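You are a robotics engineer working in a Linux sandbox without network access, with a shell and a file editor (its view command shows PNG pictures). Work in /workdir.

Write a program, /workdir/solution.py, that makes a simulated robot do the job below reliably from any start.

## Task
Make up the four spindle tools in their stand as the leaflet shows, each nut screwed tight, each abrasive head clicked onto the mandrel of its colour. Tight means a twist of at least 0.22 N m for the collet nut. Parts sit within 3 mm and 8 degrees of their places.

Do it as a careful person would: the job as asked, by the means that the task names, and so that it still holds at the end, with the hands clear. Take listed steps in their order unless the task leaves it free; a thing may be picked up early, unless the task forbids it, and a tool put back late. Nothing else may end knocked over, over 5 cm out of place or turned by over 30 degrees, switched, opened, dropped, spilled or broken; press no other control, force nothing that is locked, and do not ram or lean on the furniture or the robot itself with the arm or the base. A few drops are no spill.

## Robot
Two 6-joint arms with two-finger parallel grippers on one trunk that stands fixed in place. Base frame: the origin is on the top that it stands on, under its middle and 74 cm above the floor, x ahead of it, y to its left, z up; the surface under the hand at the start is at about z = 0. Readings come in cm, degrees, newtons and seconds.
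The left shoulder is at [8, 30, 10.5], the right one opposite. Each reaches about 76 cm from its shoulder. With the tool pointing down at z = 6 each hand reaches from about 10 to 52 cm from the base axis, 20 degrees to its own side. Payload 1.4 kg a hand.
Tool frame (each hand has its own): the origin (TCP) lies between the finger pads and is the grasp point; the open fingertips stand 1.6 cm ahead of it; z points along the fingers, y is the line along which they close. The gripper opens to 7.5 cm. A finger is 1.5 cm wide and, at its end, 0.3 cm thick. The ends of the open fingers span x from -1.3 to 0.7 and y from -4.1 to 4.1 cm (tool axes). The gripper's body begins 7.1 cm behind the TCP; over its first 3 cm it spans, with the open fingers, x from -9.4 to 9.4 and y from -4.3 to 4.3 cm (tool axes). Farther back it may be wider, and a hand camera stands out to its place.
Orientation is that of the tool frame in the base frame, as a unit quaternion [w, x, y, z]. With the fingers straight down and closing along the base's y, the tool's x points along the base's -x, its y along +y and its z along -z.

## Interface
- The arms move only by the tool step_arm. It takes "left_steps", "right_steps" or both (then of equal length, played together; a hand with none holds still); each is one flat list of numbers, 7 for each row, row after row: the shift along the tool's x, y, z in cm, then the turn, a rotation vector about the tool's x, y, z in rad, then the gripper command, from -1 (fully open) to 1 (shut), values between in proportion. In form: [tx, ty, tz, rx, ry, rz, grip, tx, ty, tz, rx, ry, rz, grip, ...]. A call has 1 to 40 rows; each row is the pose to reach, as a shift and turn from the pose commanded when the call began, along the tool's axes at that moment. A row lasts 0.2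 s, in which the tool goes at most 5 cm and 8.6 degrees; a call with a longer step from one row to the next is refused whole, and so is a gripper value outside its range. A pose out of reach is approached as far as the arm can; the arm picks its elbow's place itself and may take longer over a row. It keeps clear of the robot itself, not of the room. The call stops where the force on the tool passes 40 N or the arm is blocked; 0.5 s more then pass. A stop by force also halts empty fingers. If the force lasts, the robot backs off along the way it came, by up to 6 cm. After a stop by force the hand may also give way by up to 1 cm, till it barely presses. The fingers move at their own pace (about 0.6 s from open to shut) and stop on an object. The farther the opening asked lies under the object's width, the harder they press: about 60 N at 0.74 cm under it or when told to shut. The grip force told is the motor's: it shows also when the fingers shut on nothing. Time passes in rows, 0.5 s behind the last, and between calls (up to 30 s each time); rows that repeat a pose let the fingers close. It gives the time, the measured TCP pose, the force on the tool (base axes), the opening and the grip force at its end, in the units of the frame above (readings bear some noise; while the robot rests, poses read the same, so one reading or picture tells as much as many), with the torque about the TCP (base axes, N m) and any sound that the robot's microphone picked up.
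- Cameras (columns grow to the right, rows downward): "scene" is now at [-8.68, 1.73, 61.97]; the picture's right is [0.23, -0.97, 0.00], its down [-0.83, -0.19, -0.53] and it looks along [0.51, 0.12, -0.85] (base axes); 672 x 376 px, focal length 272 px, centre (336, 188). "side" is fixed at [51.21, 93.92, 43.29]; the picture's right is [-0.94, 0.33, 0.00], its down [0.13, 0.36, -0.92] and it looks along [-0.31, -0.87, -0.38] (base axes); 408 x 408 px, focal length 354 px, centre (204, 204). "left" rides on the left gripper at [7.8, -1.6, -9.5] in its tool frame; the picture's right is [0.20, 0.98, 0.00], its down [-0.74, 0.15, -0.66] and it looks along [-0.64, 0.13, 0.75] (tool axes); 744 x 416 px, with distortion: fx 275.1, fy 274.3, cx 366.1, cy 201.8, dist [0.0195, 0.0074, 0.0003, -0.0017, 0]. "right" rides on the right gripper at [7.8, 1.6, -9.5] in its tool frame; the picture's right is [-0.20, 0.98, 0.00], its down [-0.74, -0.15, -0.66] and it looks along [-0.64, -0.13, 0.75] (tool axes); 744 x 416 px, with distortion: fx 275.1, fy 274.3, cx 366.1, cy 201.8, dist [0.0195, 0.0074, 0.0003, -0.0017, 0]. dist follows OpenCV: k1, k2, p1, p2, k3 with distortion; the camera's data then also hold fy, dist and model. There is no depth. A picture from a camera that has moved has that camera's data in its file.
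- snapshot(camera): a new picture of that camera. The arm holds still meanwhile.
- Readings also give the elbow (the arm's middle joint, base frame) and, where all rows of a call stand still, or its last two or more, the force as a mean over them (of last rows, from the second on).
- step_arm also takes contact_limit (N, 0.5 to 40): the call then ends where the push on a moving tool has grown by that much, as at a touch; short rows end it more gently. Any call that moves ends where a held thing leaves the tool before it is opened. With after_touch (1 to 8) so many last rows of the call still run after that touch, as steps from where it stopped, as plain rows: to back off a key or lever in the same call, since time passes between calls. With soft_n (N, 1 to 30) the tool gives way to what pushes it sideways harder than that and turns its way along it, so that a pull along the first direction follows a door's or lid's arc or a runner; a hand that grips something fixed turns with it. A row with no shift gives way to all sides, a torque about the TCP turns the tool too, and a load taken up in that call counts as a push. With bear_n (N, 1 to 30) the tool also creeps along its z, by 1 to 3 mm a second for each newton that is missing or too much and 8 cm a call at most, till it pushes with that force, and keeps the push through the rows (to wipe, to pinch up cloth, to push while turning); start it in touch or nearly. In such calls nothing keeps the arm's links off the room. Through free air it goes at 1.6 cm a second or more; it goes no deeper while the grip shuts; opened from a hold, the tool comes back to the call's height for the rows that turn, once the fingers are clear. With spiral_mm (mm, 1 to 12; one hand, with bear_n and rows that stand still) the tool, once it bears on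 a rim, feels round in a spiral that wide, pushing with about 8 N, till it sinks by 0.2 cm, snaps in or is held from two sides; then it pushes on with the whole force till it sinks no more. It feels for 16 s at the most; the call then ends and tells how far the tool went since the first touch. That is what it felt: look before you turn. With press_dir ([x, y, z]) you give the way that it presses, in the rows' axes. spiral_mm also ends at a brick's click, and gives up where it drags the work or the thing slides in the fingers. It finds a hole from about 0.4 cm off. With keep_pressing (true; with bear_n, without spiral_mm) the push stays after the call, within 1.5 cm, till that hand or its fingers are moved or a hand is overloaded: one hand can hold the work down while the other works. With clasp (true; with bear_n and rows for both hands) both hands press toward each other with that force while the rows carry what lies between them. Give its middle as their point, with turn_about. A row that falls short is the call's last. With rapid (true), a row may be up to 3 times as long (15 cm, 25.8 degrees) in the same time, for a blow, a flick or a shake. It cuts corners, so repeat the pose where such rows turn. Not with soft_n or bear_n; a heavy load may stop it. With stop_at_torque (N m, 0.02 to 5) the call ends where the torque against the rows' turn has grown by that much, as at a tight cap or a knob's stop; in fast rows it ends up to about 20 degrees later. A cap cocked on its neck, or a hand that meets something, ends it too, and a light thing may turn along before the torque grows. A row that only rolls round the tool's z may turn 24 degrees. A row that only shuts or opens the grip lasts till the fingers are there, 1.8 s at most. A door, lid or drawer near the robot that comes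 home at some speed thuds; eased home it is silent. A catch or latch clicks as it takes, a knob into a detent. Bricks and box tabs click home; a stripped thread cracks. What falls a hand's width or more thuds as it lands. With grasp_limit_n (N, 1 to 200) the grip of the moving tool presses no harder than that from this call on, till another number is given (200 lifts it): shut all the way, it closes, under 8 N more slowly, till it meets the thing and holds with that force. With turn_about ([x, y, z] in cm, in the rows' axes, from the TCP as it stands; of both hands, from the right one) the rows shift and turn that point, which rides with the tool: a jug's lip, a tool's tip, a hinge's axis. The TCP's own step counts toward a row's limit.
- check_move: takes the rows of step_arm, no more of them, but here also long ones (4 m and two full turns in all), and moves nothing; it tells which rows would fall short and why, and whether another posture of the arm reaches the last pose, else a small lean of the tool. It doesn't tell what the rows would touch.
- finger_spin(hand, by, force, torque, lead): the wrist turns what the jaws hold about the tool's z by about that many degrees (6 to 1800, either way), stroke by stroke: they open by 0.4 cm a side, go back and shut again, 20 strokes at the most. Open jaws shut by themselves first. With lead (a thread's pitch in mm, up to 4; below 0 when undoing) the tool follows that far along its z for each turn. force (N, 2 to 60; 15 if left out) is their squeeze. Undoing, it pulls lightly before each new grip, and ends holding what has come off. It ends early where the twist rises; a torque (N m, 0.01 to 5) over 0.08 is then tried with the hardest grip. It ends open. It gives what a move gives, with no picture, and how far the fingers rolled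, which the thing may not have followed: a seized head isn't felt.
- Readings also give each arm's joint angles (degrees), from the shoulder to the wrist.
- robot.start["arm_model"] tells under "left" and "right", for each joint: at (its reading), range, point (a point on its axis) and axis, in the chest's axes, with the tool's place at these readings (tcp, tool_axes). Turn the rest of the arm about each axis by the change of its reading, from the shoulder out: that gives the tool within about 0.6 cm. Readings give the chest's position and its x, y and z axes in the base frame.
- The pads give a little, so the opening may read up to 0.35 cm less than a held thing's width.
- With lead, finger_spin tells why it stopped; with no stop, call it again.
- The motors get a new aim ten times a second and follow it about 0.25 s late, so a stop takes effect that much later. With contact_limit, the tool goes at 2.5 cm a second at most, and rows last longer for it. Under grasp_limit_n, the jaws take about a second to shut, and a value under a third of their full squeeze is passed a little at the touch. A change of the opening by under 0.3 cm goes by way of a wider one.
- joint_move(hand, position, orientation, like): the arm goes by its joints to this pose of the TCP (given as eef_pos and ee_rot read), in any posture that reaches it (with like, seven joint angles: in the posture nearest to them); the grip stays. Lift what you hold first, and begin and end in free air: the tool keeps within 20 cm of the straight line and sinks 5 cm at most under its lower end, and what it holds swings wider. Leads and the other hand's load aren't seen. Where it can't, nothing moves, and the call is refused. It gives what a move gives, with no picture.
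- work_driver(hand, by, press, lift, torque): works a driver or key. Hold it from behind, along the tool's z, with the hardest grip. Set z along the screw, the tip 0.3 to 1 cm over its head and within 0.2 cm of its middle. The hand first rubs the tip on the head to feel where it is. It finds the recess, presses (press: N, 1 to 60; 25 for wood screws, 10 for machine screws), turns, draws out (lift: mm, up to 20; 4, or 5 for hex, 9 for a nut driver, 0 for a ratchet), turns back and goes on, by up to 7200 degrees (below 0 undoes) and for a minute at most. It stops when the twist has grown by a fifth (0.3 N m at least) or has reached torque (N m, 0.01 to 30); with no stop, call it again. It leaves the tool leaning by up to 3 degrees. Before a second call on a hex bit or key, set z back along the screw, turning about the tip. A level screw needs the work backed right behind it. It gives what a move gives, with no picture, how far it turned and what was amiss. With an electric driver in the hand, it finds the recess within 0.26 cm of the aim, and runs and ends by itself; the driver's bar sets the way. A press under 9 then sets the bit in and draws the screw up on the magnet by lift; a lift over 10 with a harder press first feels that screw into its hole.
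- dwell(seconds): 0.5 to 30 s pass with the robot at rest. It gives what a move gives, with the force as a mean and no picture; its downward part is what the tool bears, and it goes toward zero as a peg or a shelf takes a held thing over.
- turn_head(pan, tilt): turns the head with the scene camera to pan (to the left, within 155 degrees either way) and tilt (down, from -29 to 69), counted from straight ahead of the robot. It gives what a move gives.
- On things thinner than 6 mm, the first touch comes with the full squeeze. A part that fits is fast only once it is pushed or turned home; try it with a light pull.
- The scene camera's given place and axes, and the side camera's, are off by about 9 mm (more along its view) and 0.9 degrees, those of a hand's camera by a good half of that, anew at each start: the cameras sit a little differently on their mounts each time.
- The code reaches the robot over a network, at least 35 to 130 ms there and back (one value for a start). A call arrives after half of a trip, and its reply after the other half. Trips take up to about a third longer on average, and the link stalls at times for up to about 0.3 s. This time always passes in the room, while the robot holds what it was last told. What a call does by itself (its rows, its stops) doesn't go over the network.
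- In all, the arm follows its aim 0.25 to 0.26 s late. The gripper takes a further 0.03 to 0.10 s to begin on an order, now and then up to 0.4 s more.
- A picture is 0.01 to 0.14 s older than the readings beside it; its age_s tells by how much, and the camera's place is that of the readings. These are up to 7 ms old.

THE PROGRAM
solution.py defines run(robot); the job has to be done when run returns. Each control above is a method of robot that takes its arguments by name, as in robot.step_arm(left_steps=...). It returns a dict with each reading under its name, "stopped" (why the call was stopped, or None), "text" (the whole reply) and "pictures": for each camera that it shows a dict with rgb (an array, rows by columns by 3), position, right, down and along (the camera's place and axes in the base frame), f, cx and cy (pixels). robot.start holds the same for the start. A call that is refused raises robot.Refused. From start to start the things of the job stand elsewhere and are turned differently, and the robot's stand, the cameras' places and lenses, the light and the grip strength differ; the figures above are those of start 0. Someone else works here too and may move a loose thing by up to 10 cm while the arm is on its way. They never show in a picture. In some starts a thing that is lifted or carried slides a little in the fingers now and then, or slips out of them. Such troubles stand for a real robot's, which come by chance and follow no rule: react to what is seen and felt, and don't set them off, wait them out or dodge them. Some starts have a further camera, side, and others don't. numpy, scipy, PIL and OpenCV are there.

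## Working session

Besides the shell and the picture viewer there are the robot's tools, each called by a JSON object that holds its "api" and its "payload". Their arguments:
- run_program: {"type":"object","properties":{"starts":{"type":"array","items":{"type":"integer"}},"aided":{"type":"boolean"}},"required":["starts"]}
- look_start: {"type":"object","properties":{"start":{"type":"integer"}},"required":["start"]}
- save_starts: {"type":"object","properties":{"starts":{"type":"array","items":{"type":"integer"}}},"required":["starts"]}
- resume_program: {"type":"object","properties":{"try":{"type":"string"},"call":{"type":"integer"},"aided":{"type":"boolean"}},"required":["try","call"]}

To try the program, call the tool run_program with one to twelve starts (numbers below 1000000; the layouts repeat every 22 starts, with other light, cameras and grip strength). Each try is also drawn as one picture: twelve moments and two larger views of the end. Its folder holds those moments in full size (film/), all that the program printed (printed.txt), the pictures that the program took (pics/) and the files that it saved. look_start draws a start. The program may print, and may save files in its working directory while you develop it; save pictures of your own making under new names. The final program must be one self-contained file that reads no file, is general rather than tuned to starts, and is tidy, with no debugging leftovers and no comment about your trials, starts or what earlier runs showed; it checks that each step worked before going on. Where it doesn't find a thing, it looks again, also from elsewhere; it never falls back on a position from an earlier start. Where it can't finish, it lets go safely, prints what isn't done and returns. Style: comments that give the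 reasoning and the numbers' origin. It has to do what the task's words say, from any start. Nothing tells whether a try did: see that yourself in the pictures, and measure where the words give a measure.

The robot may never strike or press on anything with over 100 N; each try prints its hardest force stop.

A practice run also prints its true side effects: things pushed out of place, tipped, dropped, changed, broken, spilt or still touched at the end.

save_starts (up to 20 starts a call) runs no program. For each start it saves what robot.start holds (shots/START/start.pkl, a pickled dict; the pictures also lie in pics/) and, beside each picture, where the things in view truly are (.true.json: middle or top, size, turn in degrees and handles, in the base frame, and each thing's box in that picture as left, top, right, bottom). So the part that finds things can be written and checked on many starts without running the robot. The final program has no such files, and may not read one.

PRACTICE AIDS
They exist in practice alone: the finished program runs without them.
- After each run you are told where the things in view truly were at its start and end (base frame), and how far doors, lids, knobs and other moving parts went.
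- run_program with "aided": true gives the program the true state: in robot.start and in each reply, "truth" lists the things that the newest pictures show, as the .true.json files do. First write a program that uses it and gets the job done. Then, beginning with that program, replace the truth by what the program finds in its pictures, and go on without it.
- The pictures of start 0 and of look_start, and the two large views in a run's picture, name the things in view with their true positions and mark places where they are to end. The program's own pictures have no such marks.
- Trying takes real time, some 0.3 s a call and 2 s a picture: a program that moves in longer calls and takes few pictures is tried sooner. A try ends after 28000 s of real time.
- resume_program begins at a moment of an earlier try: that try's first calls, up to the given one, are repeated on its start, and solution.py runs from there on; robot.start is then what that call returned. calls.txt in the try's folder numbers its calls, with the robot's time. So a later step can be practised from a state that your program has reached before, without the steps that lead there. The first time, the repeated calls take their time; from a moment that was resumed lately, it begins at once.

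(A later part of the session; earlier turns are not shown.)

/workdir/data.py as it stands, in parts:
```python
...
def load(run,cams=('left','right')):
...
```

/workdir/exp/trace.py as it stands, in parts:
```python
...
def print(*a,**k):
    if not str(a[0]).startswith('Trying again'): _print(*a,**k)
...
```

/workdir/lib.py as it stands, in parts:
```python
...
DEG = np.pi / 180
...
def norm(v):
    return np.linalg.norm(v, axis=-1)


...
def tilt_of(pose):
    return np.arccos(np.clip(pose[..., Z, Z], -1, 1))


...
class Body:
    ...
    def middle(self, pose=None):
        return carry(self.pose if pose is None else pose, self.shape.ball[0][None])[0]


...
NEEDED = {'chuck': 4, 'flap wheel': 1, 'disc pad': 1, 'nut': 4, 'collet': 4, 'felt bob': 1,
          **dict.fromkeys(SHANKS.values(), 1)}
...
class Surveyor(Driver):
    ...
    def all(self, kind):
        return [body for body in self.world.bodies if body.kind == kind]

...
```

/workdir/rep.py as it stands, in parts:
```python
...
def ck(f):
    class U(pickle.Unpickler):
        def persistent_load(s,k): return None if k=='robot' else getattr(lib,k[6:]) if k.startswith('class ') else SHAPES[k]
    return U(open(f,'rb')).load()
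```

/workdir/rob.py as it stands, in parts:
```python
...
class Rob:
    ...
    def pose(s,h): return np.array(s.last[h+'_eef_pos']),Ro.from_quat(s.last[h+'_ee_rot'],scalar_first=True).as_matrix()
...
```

{"api": "run_program", "payload": {"starts": [15,16,17,18,19,20,21]}}

```text
start 15: the program ran to its end; ended at 158 s after 67 calls; force stops 0; side effects: none; picture: runs/027_start15/film.png
truly, at the start (base frame, cm): collet chuck middle [44.0, 15.7, 4.8], turned 72.0 degrees; spring collet middle [48.4, 29.8, 1.7], turned 109.0 degrees; router bit middle [27.5, -29.3, 4.9], turned -90.0 degrees; collet chuck middle [10.8, 5.2, 4.8], turned -70.0 degrees; spring collet middle [26.4, 43.2, 1.7], turned 126.0 degrees; red mandrel middle [27.5, -20.3, 4.6], turned -90.0 degrees; collet chuck middle [16.1, 34.0, 4.8], turned -75.0 degrees; spring collet middle [19.6, 45.3, 1.7], turned 113.0 degrees; blue mandrel middle [27.5, -33.8, 4.6], turned -90.0 degrees; collet chuck middle [19.6, 23.2, 5.6], turned -176.0 degrees; spring collet middle [28.4, 19.5, 2.1], turned 3.0 degrees; yellow mandrel middle [27.5, -24.8, 4.6], turned -90.0 degrees; collet nut middle [39.7, -11.5, 1.2], turned 166.0 degrees; collet nut middle [5.2, -11.4, 1.2], turned 31.0 degrees; flap wheel middle [45.0, -25.0, 1.9], turned 70.0 degrees; collet nut middle [25.9, -50.2, 1.2], turned 81.0 degrees
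truly, at the end (base frame, cm): collet chuck middle [44.0, 15.7, 4.8], turned 72.0 degrees; spring collet middle [48.4, 29.8, 1.7], turned 109.0 degrees; router bit middle [27.5, -29.3, 4.9], turned -90.0 degrees; collet chuck middle [10.8, 5.2, 4.8], turned -70.0 degrees; spring collet middle [26.4, 43.2, 1.7], turned 126.0 degrees; red mandrel middle [27.5, -20.3, 4.6], turned -90.0 degrees; collet chuck middle [16.1, 34.0, 4.8], turned -75.0 degrees; spring collet middle [19.6, 45.3, 1.7], turned 113.0 degrees; blue mandrel middle [27.5, -33.8, 4.6], turned -90.0 degrees; collet chuck middle [19.6, 23.2, 5.6], turned -176.0 degrees; spring collet middle [28.4, 19.5, 2.1], turned 3.0 degrees; yellow mandrel middle [27.5, -24.8, 4.6], turned -90.0 degrees; collet nut middle [39.7, -11.5, 1.2], turned 166.0 degrees; collet nut middle [5.2, -11.4, 1.2], turned 31.0 degrees; flap wheel middle [45.0, -25.0, 1.9], turned 70.0 degrees; collet nut middle [25.9, -50.2, 1.2], turned 81.0 degrees
missing {} ['stand', 'block', 'long strip', 'rack', 'short strip', 'leaflet']
calls 67 cpu=52 rss=278 0 troubles []

start 16: the program ran to its end; ended at 147 s after 65 calls; force stops 0; side effects: none; picture: runs/027_start16/film.png
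truly, at the start (base frame, cm): collet chuck middle [33.4, 19.0, 4.8], turned -74.0 degrees; spring collet middle [46.0, 12.6, 1.7], turned -37.0 degrees; router bit middle [32.5, -59.3, 4.9], turned -90.0 degrees; collet chuck middle [40.7, -21.2, 4.8], turned -35.0 degrees; spring collet middle [25.6, -0.7, 2.5], turned -31.0 degrees; red mandrel middle [32.5, -50.3, 4.6], turned -90.0 degrees; collet chuck middle [24.0, -12.3, 4.8], turned 111.0 degrees; spring collet middle [13.3, -21.5, 1.7], turned 120.0 degrees; blue mandrel middle [32.5, -63.8, 4.6], turned -90.0 degrees; collet chuck middle [51.0, -32.1, 4.8], turned -173.0 degrees; spring collet middle [43.8, -27.7, 1.7], turned -99.0 degrees; yellow mandrel middle [32.5, -54.8, 4.6], turned -90.0 degrees; collet nut middle [10.2, -57.3, 1.2], turned -75.0 degrees; collet nut middle [26.5, -31.1, 1.2], turned 135.0 degrees; flap wheel middle [22.8, -43.6, 1.9], turned 6.0 degrees; collet nut middle [26.5, -64.1, 1.2], turned 102.0 degrees
truly, at the end (base frame, cm): collet chuck middle [33.4, 19.0, 4.8], turned -74.0 degrees; spring collet middle [46.0, 12.6, 1.7], turned -37.0 degrees; router bit middle [32.5, -59.3, 4.9], turned -90.0 degrees; collet chuck middle [40.7, -21.2, 4.8], turned -35.0 degrees; spring collet middle [25.6, -0.7, 2.5], turned -31.0 degrees; red mandrel middle [32.5, -50.3, 4.6], turned -90.0 degrees; collet chuck middle [24.0, -12.3, 4.8], turned 111.0 degrees; spring collet middle [13.3, -21.5, 1.7], turned 120.0 degrees; blue mandrel middle [32.5, -63.8, 4.6], turned -90.0 degrees; collet chuck middle [51.0, -32.1, 4.8], turned -173.0 degrees; spring collet middle [43.8, -27.7, 1.7], turned -99.0 degrees; yellow mandrel middle [32.5, -54.8, 4.6], turned -90.0 degrees;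 collet nut middle [10.2, -57.3, 1.2], turned -75.0 degrees; collet nut middle [26.5, -31.1, 1.2], turned 135.0 degrees; flap wheel middle [22.8, -43.6, 1.9], turned 6.0 degrees; collet nut middle [26.5, -64.1, 1.2], turned 102.0 degrees
missing {} ['stand', 'block', 'long strip', 'short strip', 'rack', 'leaflet']
calls 65 cpu=52 rss=273 0 troubles []

start 17: the program ran to its end; ended at 145 s after 65 calls; force stops 0; side effects: none; picture: runs/027_start17/film.png
truly, at the start (base frame, cm): collet chuck middle [30.2, 25.3, 4.8], turned -169.0 degrees; spring collet middle [49.8, 1.2, 1.7], turned -172.0 degrees; router bit middle [32.5, -49.3, 4.9], turned -90.0 degrees; collet chuck middle [11.9, -15.2, 4.8], turned 117.0 degrees; spring collet middle [49.3, -6.3, 1.7], turned 134.0 degrees; red mandrel middle [32.5, -40.3, 4.6], turned -90.0 degrees; collet chuck middle [21.4, -7.1, 4.8], turned 0.0 degrees; spring collet middle [39.5, -27.1, 1.7], turned -44.0 degrees; blue mandrel middle [32.5, -53.8, 4.6], turned -90.0 degrees; collet chuck middle [11.2, 14.8, 4.8], turned 3.0 degrees; spring collet middle [47.4, 9.2, 1.7], turned 7.0 degrees; yellow mandrel middle [32.5, -44.8, 4.6], turned -90.0 degrees; collet nut middle [27.4, -17.8, 1.2], turned 18.0 degrees; collet nut middle [10.6, -50.8, 1.2], turned -141.0 degrees; flap wheel middle [20.1, -39.3, 1.9], turned -24.0 degrees; collet nut middle [48.8, -55.7, 1.2], turned -100.0 degrees
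truly, at the end (base frame, cm): collet chuck middle [30.2, 25.3, 4.8], turned -169.0 degrees; spring collet middle [49.8, 1.2, 1.7], turned -172.0 degrees; router bit middle [32.5, -49.3, 4.9], turned -90.0 degrees; collet chuck middle [11.9, -15.2, 4.8], turned 117.0 degrees; spring collet middle [49.3, -6.3, 1.7], turned 134.0 degrees; red mandrel middle [32.5, -40.3, 4.6], turned -90.0 degrees; collet chuck middle [21.4, -7.1, 4.8], turned 0.0 degrees; spring collet middle [39.5, -27.1, 1.7], turned -44.0 degrees; blue mandrel middle [32.5, -53.8, 4.6], turned -90.0 degrees; collet chuck middle [11.2, 14.8, 4.8], turned 3.0 degrees; spring collet middle [47.4, 9.2, 1.7], turned 7.0 degrees; yellow mandrel middle [32.5, -44.8, 4.6], turned -90.0 degrees; collet nut middle [27.4, -17.8, 1.2], turned 18.0 degrees; collet nut middle [10.6, -50.8, 1.2], turned -141.0 degrees; flap wheel middle [20.1, -39.3, 1.9], turned -24.0 degrees; collet nut middle [48.8, -55.7, 1.2], turned -100.0 degrees
missing {} ['stand', 'block', 'short strip', 'long strip', 'rack', 'leaflet']
calls 65 cpu=51 rss=279 0 troubles []

start 18: the program ran to its end; ended at 214 s after 91 calls; force stops 0; side effects: none; picture: runs/027_start18/film.png
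truly, at the start (base frame, cm): collet chuck middle [38.3, 67.3, 4.8], turned -108.0 degrees; spring collet middle [48.7, 41.9, 1.7], turned 102.0 degrees; router bit middle [32.5, -9.3, 4.9], turned -90.0 degrees; collet chuck middle [27.0, 36.9, 4.8], turned 31.0 degrees; spring collet middle [41.2, 18.1, 1.7], turned 155.0 degrees; red mandrel middle [32.5, -0.3, 4.6], turned -90.0 degrees; collet chuck middle [13.4, 55.7, 4.8], turned 40.0 degrees; spring collet middle [45.8, 29.8, 1.7], turned -10.0 degrees; blue mandrel middle [32.5, -13.8, 4.6], turned -90.0 degrees; collet chuck middle [51.5, 56.2, 4.8], turned 46.0 degrees; spring collet middle [19.1, 20.9, 1.7], turned 168.0 degrees; yellow mandrel middle [32.5, -4.8, 4.6], turned -90.0 degrees; collet nut middle [51.3, 20.5, 1.2], turned 52.0 degrees; collet nut middle [48.7, -3.7, 1.2], turned 6.0 degrees; flap wheel middle [42.4, -12.0, 2.7], turned 176.0 degrees; collet nut middle [19.8, 29.7, 1.2], turned -82.0 degrees
truly, at the end (base frame, cm): collet chuck middle [38.3, 67.3, 4.8], turned -108.0 degrees; spring collet middle [48.7, 41.9, 1.7], turned 102.0 degrees; router bit middle [32.5, -9.3, 4.9], turned -90.0 degrees; collet chuck middle [27.0, 36.9, 4.8], turned 31.0 degrees; spring collet middle [41.2, 18.1, 1.7], turned 155.0 degrees; red mandrel middle [32.5, -0.3, 4.6], turned -90.0 degrees; collet chuck middle [13.4, 55.7, 4.8], turned 40.0 degrees; spring collet middle [45.8, 29.8, 1.7], turned -10.0 degrees; blue mandrel middle [32.5, -13.8, 4.6], turned -90.0 degrees; collet chuck middle [51.5, 56.2, 4.8], turned 46.0 degrees; spring collet middle [19.1, 20.9, 1.7], turned 168.0 degrees; yellow mandrel middle [32.5, -4.8, 4.6], turned -90.0 degrees; collet nut middle [51.3, 20.5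, 1.2], turned 52.0 degrees; collet nut middle [48.7, -3.7, 1.2], turned 6.0 degrees; flap wheel middle [42.4, -12.0, 2.7], turned 176.0 degrees; collet nut middle [19.8, 29.7, 1.2], turned -82.0 degrees
missing {} ['stand', 'block', 'short strip', 'long strip', 'rack', 'leaflet']
calls 91 cpu=58 rss=268 0 troubles []

start 19: the program ran to its end; ended at 152 s after 65 calls; force stops 0; side effects: none; picture: runs/027_start19/film.png
truly, at the start (base frame, cm): collet chuck middle [25.9, -12.2, 2.3], turned 140.0 degrees; spring collet middle [11.5, -10.1, 1.7], turned 119.0 degrees; router bit middle [32.5, -59.3, 4.9], turned -90.0 degrees; collet chuck middle [48.9, -24.7, 4.8], turned 51.0 degrees; spring collet middle [20.0, -20.1, 1.7], turned -100.0 degrees; red mandrel middle [32.5, -50.3, 4.6], turned -90.0 degrees; collet chuck middle [48.4, 4.2, 4.8], turned 31.0 degrees; spring collet middle [43.6, 11.2, 1.7], turned 36.0 degrees; blue mandrel middle [32.5, -63.8, 4.6], turned -90.0 degrees; collet chuck middle [24.2, -29.2, 4.8], turned 61.0 degrees; spring collet middle [50.8, -18.2, 1.7], turned -24.0 degrees; yellow mandrel middle [32.5, -54.8, 4.6], turned -90.0 degrees; collet nut middle [10.3, -55.2, 1.2], turned -40.0 degrees; collet nut middle [17.3, -32.1, 1.2], turned 80.0 degrees; flap wheel middle [49.2, -35.8, 1.9], turned 21.0 degrees; collet nut middle [37.6, -36.5, 1.2], turned -175.0 degrees
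truly, at the end (base frame, cm): collet chuck middle [25.9, -12.2, 2.3], turned 140.0 degrees; spring collet middle [11.5, -10.1, 1.7], turned 119.0 degrees; router bit middle [32.5, -59.3, 4.9], turned -90.0 degrees; collet chuck middle [48.9, -24.7, 4.8], turned 51.0 degrees; spring collet middle [20.0, -20.1, 1.7], turned -100.0 degrees; red mandrel middle [32.5, -50.3, 4.6], turned -90.0 degrees; collet chuck middle [48.4, 4.2, 4.8], turned 31.0 degrees; spring collet middle [43.6, 11.2, 1.7], turned 36.0 degrees; blue mandrel middle [32.5, -63.8, 4.6], turned -90.0 degrees; collet chuck middle [24.2, -29.2, 4.8], turned 61.0 degrees; spring collet middle [50.8, -18.2, 1.7], turned -24.0 degrees; yellow mandrel middle [32.5, -54.8, 4.6], turned -90.0 degrees; collet nut middle [10.3, -55.2, 1.2], turned -40.0 degrees; collet nut middle [17.3, -32.1, 1.2], turned 80.0 degrees; flap wheel middle [49.2, -35.8, 1.9], turned 21.0 degrees; collet nut middle [37.6, -36.5, 1.2], turned -175.0 degrees
missing {} ['stand', 'block', 'short strip', 'long strip', 'rack', 'leaflet']
calls 65 cpu=52 rss=274 0 troubles []

start 20: the program ran to its end; ended at 155 s after 67 calls; force stops 0; side effects: none; picture: runs/027_start20/film.png
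truly, at the start (base frame, cm): collet chuck middle [44.9, 30.6, 4.8], turned 146.0 degrees; spring collet middle [51.6, 15.2, 1.7], turned -158.0 degrees; router bit middle [32.5, -29.3, 4.9], turned -90.0 degrees; collet chuck middle [25.2, 18.2, 4.8], turned -80.0 degrees; spring collet middle [24.3, 35.3, 2.5], turned 99.0 degrees; red mandrel middle [32.5, -20.3, 4.6], turned -90.0 degrees; collet chuck middle [41.2, 41.4, 4.8], turned -73.0 degrees; blue mandrel middle [32.5, -33.8, 4.6], turned -90.0 degrees; collet chuck middle [47.1, 9.0, 4.8], turned -174.0 degrees; spring collet middle [23.4, -5.5, 1.7], turned -102.0 degrees; yellow mandrel middle [32.5, -24.8, 4.6], turned -90.0 degrees; collet nut middle [45.6, 1.3, 1.2], turned -54.0 degrees; collet nut middle [22.1, -14.2, 1.2], turned 94.0 degrees; flap wheel middle [23.6, -20.8, 1.9], turned -174.0 degrees; collet nut middle [3.3, -12.1, 1.2], turned 85.0 degrees; felt bob middle [26.4, -45.7, 2.5], turned 171.0 degrees
truly, at the end (base frame, cm): collet chuck middle [44.9, 30.6, 4.8], turned 146.0 degrees; spring collet middle [51.6, 15.2, 1.7], turned -158.0 degrees; router bit middle [32.5, -29.3, 4.9], turned -90.0 degrees; collet chuck middle [25.2, 18.2, 4.8], turned -80.0 degrees; spring collet middle [24.3, 35.3, 2.5], turned 99.0 degrees; red mandrel middle [32.5, -20.3, 4.6], turned -90.0 degrees; collet chuck middle [41.2, 41.4, 4.8], turned -73.0 degrees; spring collet middle [39.0, -4.0, 1.7], turned -103.0 degrees; blue mandrel middle [32.5, -33.8, 4.6], turned -90.0 degrees; collet chuck middle [47.1, 9.0, 4.8], turned -174.0 degrees; spring collet middle [23.4, -5.5, 1.7], turned -102.0 degrees; yellow mandrel middle [32.5, -24.8, 4.6], turned -90.0 degrees; collet nut middle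 [45.6, 1.3, 1.2], turned -54.0 degrees; collet nut middle [22.1, -14.2, 1.2], turned 94.0 degrees; flap wheel middle [23.6, -20.8, 1.9], turned -174.0 degrees; collet nut middle [3.3, -12.1, 1.2], turned 85.0 degrees
missing {} ['stand', 'block', 'long strip', 'rack', 'short strip', 'leaflet']
calls 67 cpu=48 rss=278 0 troubles []

start 21: the program ran to its end; ended at 155 s after 67 calls; force stops 0; side effects: none; picture: runs/027_start21/film.png
truly, at the start (base frame, cm): collet chuck middle [38.4, 34.5, 4.8], turned -6.0 degrees; spring collet middle [17.2, 20.6, 1.7], turned -174.0 degrees; router bit middle [32.5, -39.3, 4.9], turned -90.0 degrees; collet chuck middle [40.7, 0.7, 4.8], turned -135.0 degrees; spring collet middle [24.9, -17.3, 1.7], turned 170.0 degrees; red mandrel middle [32.5, -30.3, 4.6], turned -90.0 degrees; collet chuck middle [44.5, 9.4, 4.8], turned 63.0 degrees; spring collet middle [55.6, 18.4, 1.7], turned 133.0 degrees; blue mandrel middle [32.5, -43.8, 4.6], turned -90.0 degrees; collet chuck middle [38.7, -9.8, 4.8], turned 172.0 degrees; spring collet middle [22.3, -11.1, 1.7], turned -117.0 degrees; yellow mandrel middle [32.5, -34.8, 4.6], turned -90.0 degrees; collet nut middle [6.2, -49.6, 1.2], turned -47.0 degrees; collet nut middle [45.9, -52.7, 1.2], turned 149.0 degrees; flap wheel middle [39.8, -28.2, 2.7], turned 114.0 degrees; collet nut middle [19.5, -49.0, 1.2], turned -52.0 degrees
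truly, at the end (base frame, cm): collet chuck middle [38.4, 34.5, 4.8], turned -6.0 degrees; spring collet middle [17.2, 20.6, 1.7], turned -174.0 degrees; router bit middle [32.5, -39.3, 4.9], turned -90.0 degrees; collet chuck middle [40.7, 0.7, 4.8], turned -135.0 degrees; spring collet middle [24.9, -17.3, 1.7], turned 170.0 degrees; red mandrel middle [32.5, -30.3, 4.6], turned -90.0 degrees; collet chuck middle [44.5, 9.4, 4.8], turned 63.0 degrees; spring collet middle [55.6, 18.4, 1.7], turned 133.0 degrees; blue mandrel middle [32.5, -43.8, 4.6], turned -90.0 degrees; collet chuck middle [38.7, -9.8, 4.8], turned 172.0 degrees; spring collet middle [22.3, -11.1, 1.7], turned -117.0 degrees; yellow mandrel middle [32.5, -34.8, 4.6], turned -90.0 degrees; collet nut middle [6.2, -49.6, 1.2], turned -47.0 degrees; collet nut middle [45.9, -52.7, 1.2], turned 149.0 degrees; flap wheel middle [39.8, -28.2, 2.7], turned 114.0 degrees; collet nut middle [19.5, -49.0, 1.2], turned -52.0 degrees
missing {} ['stand', 'block', 'short strip', 'rack', 'long strip', 'leaflet']
calls 67 cpu=52 rss=278 0 troubles []
```

```bash
cd /workdir; export OMP_NUM_THREADS=1; cat rep.py; cat resurvey.py | head -40; ls runs/026_start7 | head -60 | tr '\n' ' '; python - <<'E'
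import json,glob
f=sorted(glob.glob('/workdir/shots/7/pics/*.true.json'))[0]; d=json.load(open(f)); print(type(d), str(d)[:700])
E
```

```text
"""Offline access to a run's pictures: shots(run) -> [(call, camera, picture, reply)]; ck(file) -> job."""
from dbg import *
import lib
def shots(run):
    calls=pickle.load(open(f'runs/{run}/calls.pkl','rb')); out=[]; last=None
    files=sorted([f for f in glob.glob(f'runs/{run}/pics/*.png') if not os.path.basename(f).startswith('000_')],key=lambda f:int(os.path.basename(f).split('_')[0]))
    for n,(name,k,r) in enumerate(calls,1):
        if 'left_eef_pos' in r: last=r
        if name=='snapshot':
            f=files.pop(0); assert f.endswith(k['camera']+'.png'),(f,k)
            out.append((n,k['camera'],f,last))
    return out
def picture(f):
    p=json.load(open(f[:-4]+'.json')); p['rgb']=cv2.imread(f)[...,::-1].copy(); return p
def view_of(w,s):
    for a in w.arms.values(): a.read(s[3])
    v=w.view(s[1],picture(s[2])); v.n=s[0]; return v
def ck(f):
    class U(pickle.Unpickler):
        def persistent_load(s,k): return None if k=='robot' else getattr(lib,k[6:]) if k.startswith('class ') else SHAPES[k]
    return U(open(f,'rb')).load()
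"""offline survey from a run's recorded survey pictures, with the present code"""
from rep import *
class Fake:
    def __init__(s,run): s.start=pickle.load(open(f"shots/{int(run.split('start')[1])%22}/start.pkl",'rb'))
def resurvey(run,verbose=False):
    last=int(glob.glob(f'runs/{run}/survey_*.ck')[0].split('_')[-1][:-3]); S=[s for s in shots(run) if s[0]<=last]
    job=Job(Fake(run)); w=job.world
    def head(point): v=view_of(w,S.pop(0)); job.views.append(v); return v
    job.head_picture=head; job.find_stand()
    for s in S:
        v=view_of(w,s); job.views.append(v); r=w.fit(v,fingers=s[1] in BASES)
        if verbose: print(s[0],s[1],v.fitted,' '.join(f"{b.kind[:3]}{n}:{x:.2f}" for b,(n,x) in r.items() if n>25))
    return job
def save(job,f):
    class P(pickle.Pickler):
        def persistent_id(s,o):
            if isinstance(o,Fake): return 'robot'
            if isinstance(o,Shape): return next((k for k,x in SHAPES.items() if x is o),None)
            if isinstance(o,type) and getattr(lib,o.__name__,None) is o: return 'class '+o.__name__
    vars(job).pop('head_picture',None); P(open(f,'wb')).dump(job)
if __name__=='__main__':
    for run in sys.argv[1:]:
        job=resurvey(run); print(run,'unfit',sum(not v.fitted for v in job.views),'of',len(job.views))
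        for a in job.arms: print('  ',a.name,a.errors[:6]/DEG,a.errors[7:11]/DEG,a.errors[18:21],a.errors[21:24]/DEG)
        save(job,f'tmp/sv_{run}.ck')
calls.pkl calls.txt film film.png log.txt o0006_scene.jpg o0008_scene.jpg o0010_left.jpg o0012_left.jpg o0014_scene.jpg o0016_left.jpg o0018_left.jpg o0020_left.jpg o0022_left.jpg o0025_left.jpg o0028_left.jpg o0030_left.jpg o0033_left.jpg o0035_left.jpg o0037_left.jpg o0040_right.jpg o0042_right.jpg o0044_scene.jpg o0046_right.jpg o0048_right.jpg o0050_right.jpg o0053_right.jpg o0055_right.jpg o0057_right.jpg o0059_right.jpg o0061_right.jpg o0063_right.jpg o0065_right.jpg o0067_side.jpg pics printed.txt solution.py survey_67.ck surveyed_67.ck <class 'dict'> {'time_s': 0.0, 'things': [{'name': 'collet chuck', 'centre': [38.5, 24.2, 2.2], 'size': [4.6, 3.8, 9.6], 'yaw': -171.0, 'tilt': 73, 'foot_top_z': [-2.0, 6.5], 'box': [250, 35, 378, 124]}, {'name': 'spring collet', 'centre': [58.5, -2.6, 1.7], 'size': [2.4, 2.3, 3.3], 'yaw': 83.0, 'tilt': 0, 'foot_top_z': [0.0, 3.3], 'box': [12, 176, 68, 210]}, {'name': 'router bit', 'centre': [32.5, -49.3, 4.9], 'size': [1.0, 1.0, 9.0], 'yaw': -90.0, 'tilt': 0, 'foot_top_z': [0.4, 9.4]}, {'name': 'collet chuck', 'centre': [43.2, -4.5, 4.8], 'size': [4.6, 3.8, 9.6], 'yaw': 19.0, 'tilt': 0, 'foot_top_z': [0.0, 9.6]}, {'name': 'spring collet', 'centre': [39.0, 34.2, 1.1], 'size': [2.4, 2.3, 3.3], 'yaw': -148.0
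```

```bash
cd /workdir; export OMP_NUM_THREADS=1; mkdir -p tmp/lay; for n in 0 1 2 3 4 5 8 10; do cp tmp/st_023_start$n.ck tmp/lay/$n.ck; done; for f in runs/02[67]_start*/surveyed_*.ck; do n=$(echo $f | sed 's/.*start\([0-9]*\).*/\1/'); cp $f tmp/lay/$n.ck; done
cat > chk.py <<'E'
from rep import *
K={'collet chuck':'chuck','spring collet':'collet','collet nut':'nut'}
for n in range(22):
    job=ck(f'tmp/lay/{n}.ck'); T=json.load(open(sorted(glob.glob(f'shots/{n}/pics/*.true.json'))[0]))['things']
    P=[];Q=[];I=[]
    for t in T:
        k=K.get(t['name'],t['name']); b=min(job.all(k),key=lambda b:norm(b.middle()-t['centre'])); P.append(b.middle()); Q.append(t['centre']); I.append((b,t))
    P=np.array(P);Q=np.array(Q); A=np.c_[Q[:,:2],np.ones(len(Q))]; r=(P-Q)-A@np.linalg.lstsq(A,P-Q,rcond=None)[0]
    odd=[f"{b.kind}({b.middle()[0]:.0f},{b.middle()[1]:.0f},{b.middle()[2]:.1f}) t{tilt_of(b.pose)/DEG:.0f}/{next((t['tilt'] for c,t in I if c is b),'?')}" for b in job.world.bodies if b.kind in NEEDED and (tilt_of(b.pose)>3*DEG or any(c is b and t['tilt']>3 for c,t in I))]
    print(n,f'worst {norm(r).max():.2f} {I[norm(r).argmax()][0].kind}',*odd,'|',*[f"{k[:4]}({b.middle()[0]:.0f},{b.middle()[1]:.0f},{b.pose[2,3]:.1f})" for k in('felt bob','disc pad') for b in job.all(k)])
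E
python chk.py
```

```text
0 worst 0.17 nut chuck(19,38,2.3) t90/90 | felt(40,0,0.0) disc(48,3,0.0)
1 worst 0.11 collet collet(33,-9,1.2) t89/90 | felt(47,-39,0.0) disc(52,-56,0.0)
2 worst 0.09 collet felt bob(32,-26,2.7) t37/? | felt(32,-26,0.7) disc(43,-17,0.0)
3 worst 0.10 collet chuck(18,36,2.2) t90/90 | felt(28,-32,0.0) disc(25,3,0.0)
4 worst 0.28 chuck chuck(33,40,4.4) t28/31 | felt(19,-13,0.0) disc(21,8,0.0)
5 worst 0.16 nut chuck(31,28,1.8) t79/77 | felt(15,-20,0.0) disc(39,-50,0.8)
6 worst 0.08 flap wheel | felt(55,-33,0.0) disc(46,-19,0.0)
7 worst 0.12 nut chuck(39,24,2.1) t74/73 collet(39,34,1.1) t90/90 | felt(19,-45,0.0) disc(45,-32,0.0)
8 worst 0.07 nut | felt(54,-21,0.0) disc(15,-1,0.0)
9 worst 0.23 chuck chuck(36,64,2.2) t74/73 chuck(22,52,2.1) t83/77 | felt(43,-1,0.0) disc(51,-21,0.0)
10 worst 0.08 nut | felt(14,-8,0.0) disc(49,-10,0.0)
11 worst 0.08 nut | felt(52,-50,0.0) disc(19,-42,0.0)
12 worst 0.13 collet chuck(36,41,5.0) t15/15 flap wheel(46,-12,2.1) t89/90 collet(28,43,1.2) t93/90 | felt(31,4,0.0) disc(35,-25,0.0)
13 worst 0.32 nut | felt(23,12,0.0) disc(47,17,0.0)
14 worst 0.14 nut | felt(41,-37,0.0) disc(22,6,0.0)
15 worst 0.41 collet | felt(44,-37,0.0) disc(38,5,0.0)
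16 worst 0.67 collet | felt(51,-73,0.0) disc(49,-39,0.0)
17 worst 0.13 chuck | felt(27,-67,0.0) disc(51,-37,0.0)
18 worst 0.16 flap wheel flap wheel(43,-12,2.6) t8/0 | felt(30,-28,-0.0) disc(7,-7,-0.0)
19 worst 0.07 collet chuck(26,-12,2.3) t91/90 | felt(19,-48,0.0) disc(54,-58,0.0)
20 worst 0.07 collet | felt(26,-46,0.0) disc(24,-37,0.0)
21 worst 0.06 nut | felt(45,-20,0.0) disc(48,-12,0.0)
```

```bash
cd /workdir; grep -h -A2 "press from" runs/023_start*/log.txt | grep -v "^--" | cut -c1-260 | awk 'NR<=75'
```

```text
[179 t447] press from (33.19,9.00,1.50) t0.3 y-179.5 w3.13 F[-0.4, 0.0, -1.9] T[0.01, 0.0, 0.05]
[180 t450] pressed (8, None) (33.14,8.98,1.31) t0.2 y-179.5 w3.13 F[-3.4, 1.9, 5.8] T[0.25, 0.04, 0.04]
[180 t450] INSERT chuck True (33.14,8.98,1.31) t0.2 y-179.5 seat (33.15,9.02,1.35) t0.0 y0.3 w3.13 F[-3.4, 1.9, 5.8] T[0.25, 0.04, 0.04]
[199 t477] press from (32.67,2.29,6.37) t1.5 y0.2 w3.15 F[-3.5, 3.7, -8.0] T[-0.11, -0.09, -0.04]
  [200] step_arm {'bear_n': 8, 'press_dir': [0.3448152609358117, 0.004721073720688926, 0.9386586958467339], 'spiral_mm': 3} None ['the left tool went since the first touch: [0.03, -0.03, -0.05]']
[200 t498] pressed (8, 3) (32.86,1.86,1.31) t3.5 y0.2 w3.13 F[-2.1, 2.8, 9.4] T[0.11, 0.13, 0.11]
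[925 t2290] press from (33.03,9.12,9.36) t0.5 y-40.1 w2.21 F[-2.0, 2.4, -1.2] T[0.02, 0.02, -0.04]
[926 t2292] pressed (8, None) (33.04,9.17,9.23) t0.3 y-40.0 w2.21 F[-2.2, 1.8, 8.4] T[0.25, 0.23, 0.06]
[926 t2292] INSERT collet True (33.04,9.17,9.23) t0.3 y-40.0 seat (33.21,8.98,8.84) t0.0 y0.0 w2.21 F[-2.2, 1.8, 8.4] T[0.25, 0.23, 0.06]
[1173 t2776] press from (33.31,8.95,15.05) t0.9 y-49.7 w3.04 F[1.5, -1.8, 11.3] T[0.2, 0.25, 0.03]
  [1174] step_arm {'bear_n': 20, 'press_dir': [0.30786846023862036, -0.006260966395907647, 0.9514083305763571]} None ['heard: snap']
[1174 t2778] pressed (20, None) (33.34,8.98,14.45) t1.5 y-49.6 w3.04 F[-2.7, 2.2, 21.2] T[0.5, 0.47, 0.03]
[85 t223] press from (32.44,-15.79,5.92) t1.8 y-180.0 w3.12 F[-3.3, 5.6, -7.2] T[-0.07, -0.06, -0.02]
  [86] step_arm {'bear_n': 8, 'press_dir': [0.6100082483249104, 0.0009859956707871846, 0.7923944502507017], 'spiral_mm': 3} None ['the left tool went since the first touch: [0.02, -0.02, 0.02]']
[86 t243] pressed (8, 3) (33.09,-16.74,1.11) t0.7 y179.6 w3.12 F[-4.5, 6.2, 11.3] T[0.04, -0.02, -0.11]
[240 t499] press from (33.18,-38.16,7.82) t0.5 y10.3 w0.84 F[-3.5, 0.4, 1.3] T[-0.01, 0.0, 0.02]
[241 t502] pressed (8, None) (33.17,-38.21,7.73) t0.4 y10.2 w0.84 F[-0.2, -0.7, 11.7] T[0.17, 0.2, -0.03]
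[241 t502] INSERT yellow mandrel True (33.17,-38.21,7.73) t0.4 y10.2 seat (33.18,-38.19,7.63) t0.0 y0.0 w0.84 F[-0.2, -0.7, 11.7] T[0.17, 0.2, -0.03]
[481 t987] press from (33.13,-38.10,15.22) t0.8 y-60.0 w4.82 F[-3.1, 0.9, -2.5] T[-0.02, -0.01, -0.01]
  [482] step_arm {'bear_n': 20, 'press_dir': [0.4600832393292076, -0.007441760261717209, 0.8878445996302227]} None ['heard: snap']
[482 t990] pressed (20, None) (33.20,-38.25,14.32) t1.3 y-60.2 w4.82 F[-4.0, 2.4, 22.5] T[0.14, 0.16, -0.01]
[236 t545] press from (33.15,15.77,1.75) t0.1 y179.6 w3.06 F[-2.8, 2.9, -2.2] T[0.04, 0.02, -0.03]
[237 t548] pressed (8, None) (33.18,15.78,1.72) t0.0 y179.3 w3.03 F[-1.9, 2.7, 2.4] T[0.02, 0.02, -0.12]
[237 t548] press from (33.18,15.78,1.72) t0.0 y179.3 w3.03 F[-1.9, 2.7, 2.4] T[0.02, 0.02, -0.12]
[238 t550] pressed (8, None) (33.17,15.79,1.70) t0.1 y179.2 w3.03 F[-0.7, 0.4, 5.0] T[0.16, 0.22, -0.12]
[239 t552] INSERT chuck True (33.32,15.81,1.64) t0.8 y-176.2 seat (33.11,15.84,1.35) t0.0 y-0.2 w3.06 F[-1.6, 1.8, 11.6] T[0.14, 0.34, -0.72]
[264 t594] press from (32.95,8.71,5.22) t0.4 y-0.1 w3.06 F[-0.6, 1.6, -7.0] T[-0.06, -0.06, 0.0]
  [265] step_arm {'bear_n': 8, 'press_dir': [0.17298773574826415, 0.00981868841521614, 0.9848750360520331], 'spiral_mm': 3} None ['the left tool went since the first touch: [0.01, -0.1, 0.0]']
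[265 t614] pressed (8, 3) (33.15,8.46,1.29) t0.9 y-1.0 w3.06 F[2.8, 1.3, 6.8] T[-0.13, 0.19, -0.1]
[428 t934] press from (33.48,23.07,7.93) t0.7 y79.6 w0.87 F[-3.6, 0.6, -1.1] T[0.02, 0.0, 0.02]
[429 t937] pressed (8, None) (33.54,22.98,7.76) t1.1 y79.4 w0.87 F[-4.4, 1.5, 11.7] T[0.0, 0.34, -0.01]
[429 t937] INSERT router bit True (33.54,22.98,7.76) t1.1 y79.4 seat (33.18,22.99,7.65) t0.0 y0.0 w0.87 F[-4.4, 1.5, 11.7] T[0.0, 0.34, -0.01]
[449 t959] press from (34.47,22.58,9.50) t2.9 y79.4 w0.84 F[-3.9, 0.9, -2.0] T[-0.12, -0.12, -0.07]
  [450] step_arm {'bear_n': 8, 'press_dir': [0.4930039411754999, -0.008355234735020018, 0.8699869562458664], 'spiral_mm': 3} stopped in row 3 (left hand): it sank and bears again, or is held from two sides; the commanded pose is now the measured one ['the left
[450 t967] pressed (8, 3) (34.59,22.57,8.58) t4.9 y79.2 w0.84 F[-1.2, -0.2, 2.7] T[-0.07, -0.03, -0.01]
[450 t967] press from (34.59,22.57,8.58) t4.9 y79.2 w0.84 F[-1.2, -0.2, 2.7] T[-0.07, -0.03, -0.01]
[451 t970] pressed (8, None) (34.60,22.57,8.51) t5.3 y79.2 w0.84 F[-0.9, 0.4, 11.5] T[0.07, 0.22, 0.04]
[451 t970] INSERT router bit True (34.60,22.57,8.51) t5.3 y79.2 seat (33.18,22.99,7.65) t0.0 y0.0 w0.84 F[-0.9, 0.4, 11.5] T[0.07, 0.22, 0.04]
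[478 t999] press from (33.92,22.02,12.86) t3.3 y29.2 w0.84 F[-0.5, -0.6, -3.0] T[-0.11, -0.12, -0.02]
  [479] step_arm {'bear_n': 8, 'press_dir': [0.6183828488017882, 0.04391099482248169, 0.7846492699553632], 'spiral_mm': 3} stopped in row 3 (left hand): it sank and bears again, or is held from two sides; the commanded pose is now the measured one ['the left t
[479 t1012] pressed (8, 3) (36.40,23.02,7.04) t7.3 y30.0 w0.84 F[3.5, -0.2, 1.2] T[-0.03, -0.08, 0.03]
[578 t1208] press from (33.19,1.61,11.81) t0.3 y30.1 w0.87 F[-3.9, -4.1, -4.9] T[0.01, -0.03, 0.0]
  [579] step_arm {'bear_n': 8, 'press_dir': [0.4615391061423027, -0.0005946023693744604, 0.8871196649547267], 'spiral_mm': 3} None ['the right tool went since the first touch: [-0.04, 0.06, -0.01]']
[579 t1228] pressed (8, 3) (33.07,1.83,7.56) t0.4 y29.5 w0.87 F[-5.0, -7.3, 11.2] T[-0.11, 0.05, 0.08]
[786 t1650] press from (33.11,15.76,15.15) t0.3 y-130.0 w4.26 F[-2.9, 2.4, -2.6] T[-0.03, -0.05, 0.02]
  [787] step_arm {'bear_n': 20, 'press_dir': [0.5068179577544083, -0.00422211668137843, 0.8620427665889784]} None ['heard: snap']
[787 t1652] pressed (20, None) (33.22,15.77,14.19) t1.5 y-129.9 w4.26 F[-7.2, 2.9, 20.2] T[0.21, 0.27, 0.01]
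[809 t1685] press from (33.12,1.49,15.31) t0.1 y-19.9 w4.86 F[-3.1, -4.6, -3.6] T[0.03, -0.02, -0.01]
  [810] step_arm {'bear_n': 20, 'press_dir': [0.5474458715833678, -0.005136444892261237, 0.836825331010119]} None ['heard: snap']
[810 t1688] pressed (20, None) (33.49,1.98,14.49) t2.5 y-19.8 w4.86 F[-4.8, -5.3, 19.0] T[-0.31, 0.2, -0.01]
[278 t552] press from (33.01,-18.67,9.29) t0.2 y-9.2 w2.24 F[-4.5, -2.9, -0.6] T[0.05, -0.07, 0.0]
[279 t555] pressed (8, None) (33.05,-18.73,9.24) t0.3 y-9.4 w2.24 F[-6.2, -3.1, 10.3] T[-0.18, 0.01, -0.01]
[279 t555] INSERT collet True (33.05,-18.73,9.24) t0.3 y-9.4 seat (33.04,-18.65,8.83) t0.0 y0.0 w2.24 F[-6.2, -3.1, 10.3] T[-0.18, 0.01, -0.01]
[298 t578] press from (33.34,2.92,12.36) t0.3 y40.7 w0.89 F[-3.8, -4.8, -4.7] T[0.09, -0.04, 0.0]
  [299] step_arm {'bear_n': 8, 'press_dir': [0.4163897456908815, -0.009195802736792918, 0.9091397125280081], 'spiral_mm': 3} None ['the right tool went since the first touch: [-0.05, 0.0, -0.05]']
[299 t598] pressed (8, 3) (33.34,2.91,7.65) t0.4 y41.4 w0.89 F[0.4, -0.9, 14.7] T[-0.24, 0.04, -0.01]
[322 t628] press from (33.22,-4.16,7.91) t0.1 y59.6 w0.86 F[-3.7, -4.5, -3.5] T[0.03, -0.03, 0.01]
[323 t630] pressed (8, None) (33.27,-4.16,7.71) t0.7 y59.5 w0.86 F[-6.2, -4.5, 7.6] T[-0.15, 0.14, 0.02]
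[323 t630] INSERT red mandrel True (33.27,-4.16,7.71) t0.7 y59.5 seat (33.20,-4.23,7.64) t0.0 y0.0 w0.86 F[-6.2, -4.5, 7.6] T[-0.15, 0.14, 0.02]
[344 t658] press from (32.93,-11.48,11.94) t0.5 y79.7 w0.86 F[-3.1, -2.4, -3.4] T[0.04, 0.01, 0.02]
  [345] step_arm {'bear_n': 8, 'press_dir': [0.39815889349685385, -0.012056238394518725, 0.9172372335689036], 'spiral_mm': 3} None ['the right tool went since the first touch: [0.0, 0.05, -0.02]']
[345 t677] pressed (8, 3) (33.15,-11.19,7.48) t0.4 y79.8 w0.86 F[-5.6, -4.4, 11.1] T[-0.27, 0.12, -0.09]
[364 t703] press from (33.02,-18.73,7.83) t0.2 y20.1 w0.86 F[-1.5, -0.7, 5.5] T[-0.02, 0.17, -0.01]
[365 t705] pressed (8, None) (33.03,-18.71,7.80) t0.4 y20.2 w0.86 F[-3.3, -2.1, 5.5] T[0.0, 0.03, -0.02]
[365 t705] INSERT yellow mandrel True (33.03,-18.71,7.80) t0.4 y20.2 seat (33.05,-18.65,7.66) t0.0 y0.0 w0.86 F[-3.3, -2.1, 5.5] T[0.0, 0.03, -0.02]
[474 t933] press from (33.14,-4.30,12.70) t0.2 y-20.1 w4.12 F[-3.8, -3.5, -4.8] T[0.06, -0.04, -0.01]
  [475] step_arm {'bear_n': 8, 'press_dir': [0.26457744762174534, 0.0022867772663879237, 0.9643617292591491], 'spiral_mm': 3} None ['the right tool went since the first touch: [0.0, 0.0, -0.03]']
[475 t951] pressed (8, 3) (33.08,-4.07,10.41) t1.8 y-20.5 w4.09 F[0.0, -3.6, 5.7] T[0.07, 0.14, 0.08]
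[646 t1316] press from (33.03,-18.80,12.80) t0.3 y-40.8 w4.09 F[-4.6, -1.8, -3.9] T[0.01, -0.02, -0.06]
  [647] step_arm {'bear_n': 8, 'press_dir': [0.27828046577040694, 0.0018016969976301937, 0.9604981708772452], 'spiral_mm': 3} None ['the right tool went since the first touch: [0.02, 0.06, -0.02]']
[647 t1334] pressed (8, 3) (33.11,-18.50,10.48) t1.9 y-41.2 w4.09 F[-4.0, -2.5, 7.2] T[0.12, -0.22, -0.05]
[732 t1513] press from (33.35,-4.18,15.16) t0.7 y159.5 w4.26 F[-1.3, -0.3, 1.0] T[-0.01, -0.02, 0.0]
  [733] step_arm {'bear_n': 20, 'press_dir': [0.5160050929359832, 0.00017156909169823844, 0.8565854975588683]} None ['heard: snap']
[733 t1516] pressed (20, None) (33.44,-4.09,14.06) t1.8 y159.5 w4.26 F[-4.8, -5.0, 21.0] T[-0.33, 0.3, -0.04]
[754 t1544] press from (33.13,-18.63,15.14) t0.6 y-10.4 w4.88 F[-5.6, -0.9, -1.2] T[-0.03, -0.11, -0.05]
```

```bash
cd /workdir; for r in runs/023_start*; do echo == $r; grep -E "leg |INSERT|LOSE" $r/log.txt | grep -B1 -E "INSERT|LOSE" | grep -v "^--" | cut -c1-150 | grep -E "lean(4|5|6|7|8|9)[0-9]|LOSE" | head -12; done
```

```text
== runs/023_start0
[203 t500] leg chuck (23.29,38.86,2.23) t89.0 y89.9 left lean70 cost 8.7 RELAY (25.00,-10.37,0.00) t0.0 y-90.0 cpu1.6
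[206 t515] LOSE collet (17.00,21.21,-0.00) t0.0 y-157.8
[871 t2201] leg chuck (2.85,14.84,0.99) t71.8 y11.2 left lean40 cost 3.8  cpu0.2
[873 t2204] LOSE chuck (2.85,14.82,0.97) t71.8 y11.2
[881 t2220] leg chuck (0.03,11.02,0.44) t35.2 y-141.9 left lean58 cost 3.3  cpu0.2
[883 t2226] LOSE chuck (0.03,11.02,0.44) t35.2 y-141.9
[938 t2306] LOSE collet (41.61,25.86,3.11) t0.3 y21.7
[947 t2325] leg router bit (32.79,-19.14,0.42) t0.3 y0.3 left lean40 cost 2.2  cpu0.2
[967 t2366] leg blue mandrel (32.86,-23.68,0.43) t0.2 y0.3 left lean46 cost 2.3  cpu0.1
== runs/023_start1
[65 t164] leg chuck (37.56,21.11,0.00) t0.0 y-78.2 left lean40 cost 1.5  cpu0.1
[93 t263] leg chuck (51.15,3.82,-0.00) t0.0 y160.2 right lean40 cost 1.5  cpu0.1
[172 t377] leg collet (57.06,1.18,-0.00) t0.0 y56.3 left lean52 cost 2.5  cpu0.1
[175 t391] LOSE collet (57.06,1.18,-0.00) t0.0 y56.3
== runs/023_start10
[163 t387] LOSE chuck (26.37,21.47,-0.00) t0.2 y44.4
[197 t461] leg chuck (26.14,21.43,0.00) t0.1 y57.3 right lean40 cost 1.5  cpu0.2
[209 t486] LOSE chuck (29.70,13.44,12.63) t4.6 y13.6
[363 t748] LOSE collet (13.07,34.16,-0.01) t0.0 y-43.9
[408 t902] leg router bit (32.49,-19.54,0.35) t1.0 y-0.2 left lean40 cost 2.2  cpu0.2
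[482 t1015] LOSE router bit (33.18,22.99,7.65) t0.0 y29.8
== runs/023_start2
[144 t305] LOSE chuck (25.48,-17.83,3.12) t0.5 y151.4
[758 t1550] leg felt bob (32.71,-29.15,0.77) t56.4 y109.8 right lean88 cost 6.2  cpu0.7
[760 t1557] LOSE felt bob (32.71,-29.15,0.77) t56.4 y109.8
[770 t1578] LOSE felt bob (32.20,-26.77,0.00) t0.0 y-69.9
== runs/023_start3
[1714 t4154] LOSE collet (40.04,52.18,-0.01) t0.2 y87.0
[1786 t4325] LOSE collet (42.01,50.49,0.00) t0.0 y77.7
[1911 t4564] leg router bit (32.54,-19.13,0.42) t0.1 y0.2 left lean40 cost 2.2  cpu0.2
[2026 t4808] LOSE router bit (32.99,23.44,7.66) t0.0 y20.1
== runs/023_start4
[122 t326] LOSE chuck (32.93,41.73,0.08) t24.0 y-71.9
[219 t483] LOSE collet (46.97,56.39,-0.00) t0.0 y65.2
[221 t486] LOSE collet (52.34,54.31,0.00) t0.0 y75.8
[340 t637] leg blue mandrel (32.57,-13.97,0.43) t0.1 y-0.0 left lean40 cost 2.3  cpu0.2
[382 t692] leg nut (27.71,15.31,-0.00) t0.1 y-91.6 left lean46 cost 3.6  cpu0.5
[567 t1075] leg nut (57.30,-11.32,0.01) t0.4 y45.6 right lean46 cost 3.5  cpu0.1
== runs/023_start5
[97 t227] leg chuck (30.01,23.19,0.76) t77.3 y96.1 left lean46 cost 1.9  cpu0.1
[171 t349] LOSE chuck (24.53,-24.86,8.97) t16.0 y134.3
[202 t428] leg chuck (18.58,-23.80,1.77) t89.5 y-170.6 right lean58 cost 3.0  cpu0.2
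== runs/023_start8
[237 t402] leg collet (27.80,28.24,-0.00) t0.0 y-20.7 left lean40 cost 2.5  cpu0.4
[259 t437] LOSE collet (13.40,16.52,0.00) t0.0 y40.0
[332 t537] leg blue mandrel (32.64,-18.63,0.41) t0.1 y0.2 left lean40 cost 2.1  cpu0.2
[377 t591] leg nut (52.94,-14.03,0.01) t0.4 y-43.4 left lean46 cost 3.9  cpu0.2
[740 t1385] leg felt bob (53.68,-20.45,0.00) t0.1 y79.6 right lean40 cost 1.5  cpu0.1
```

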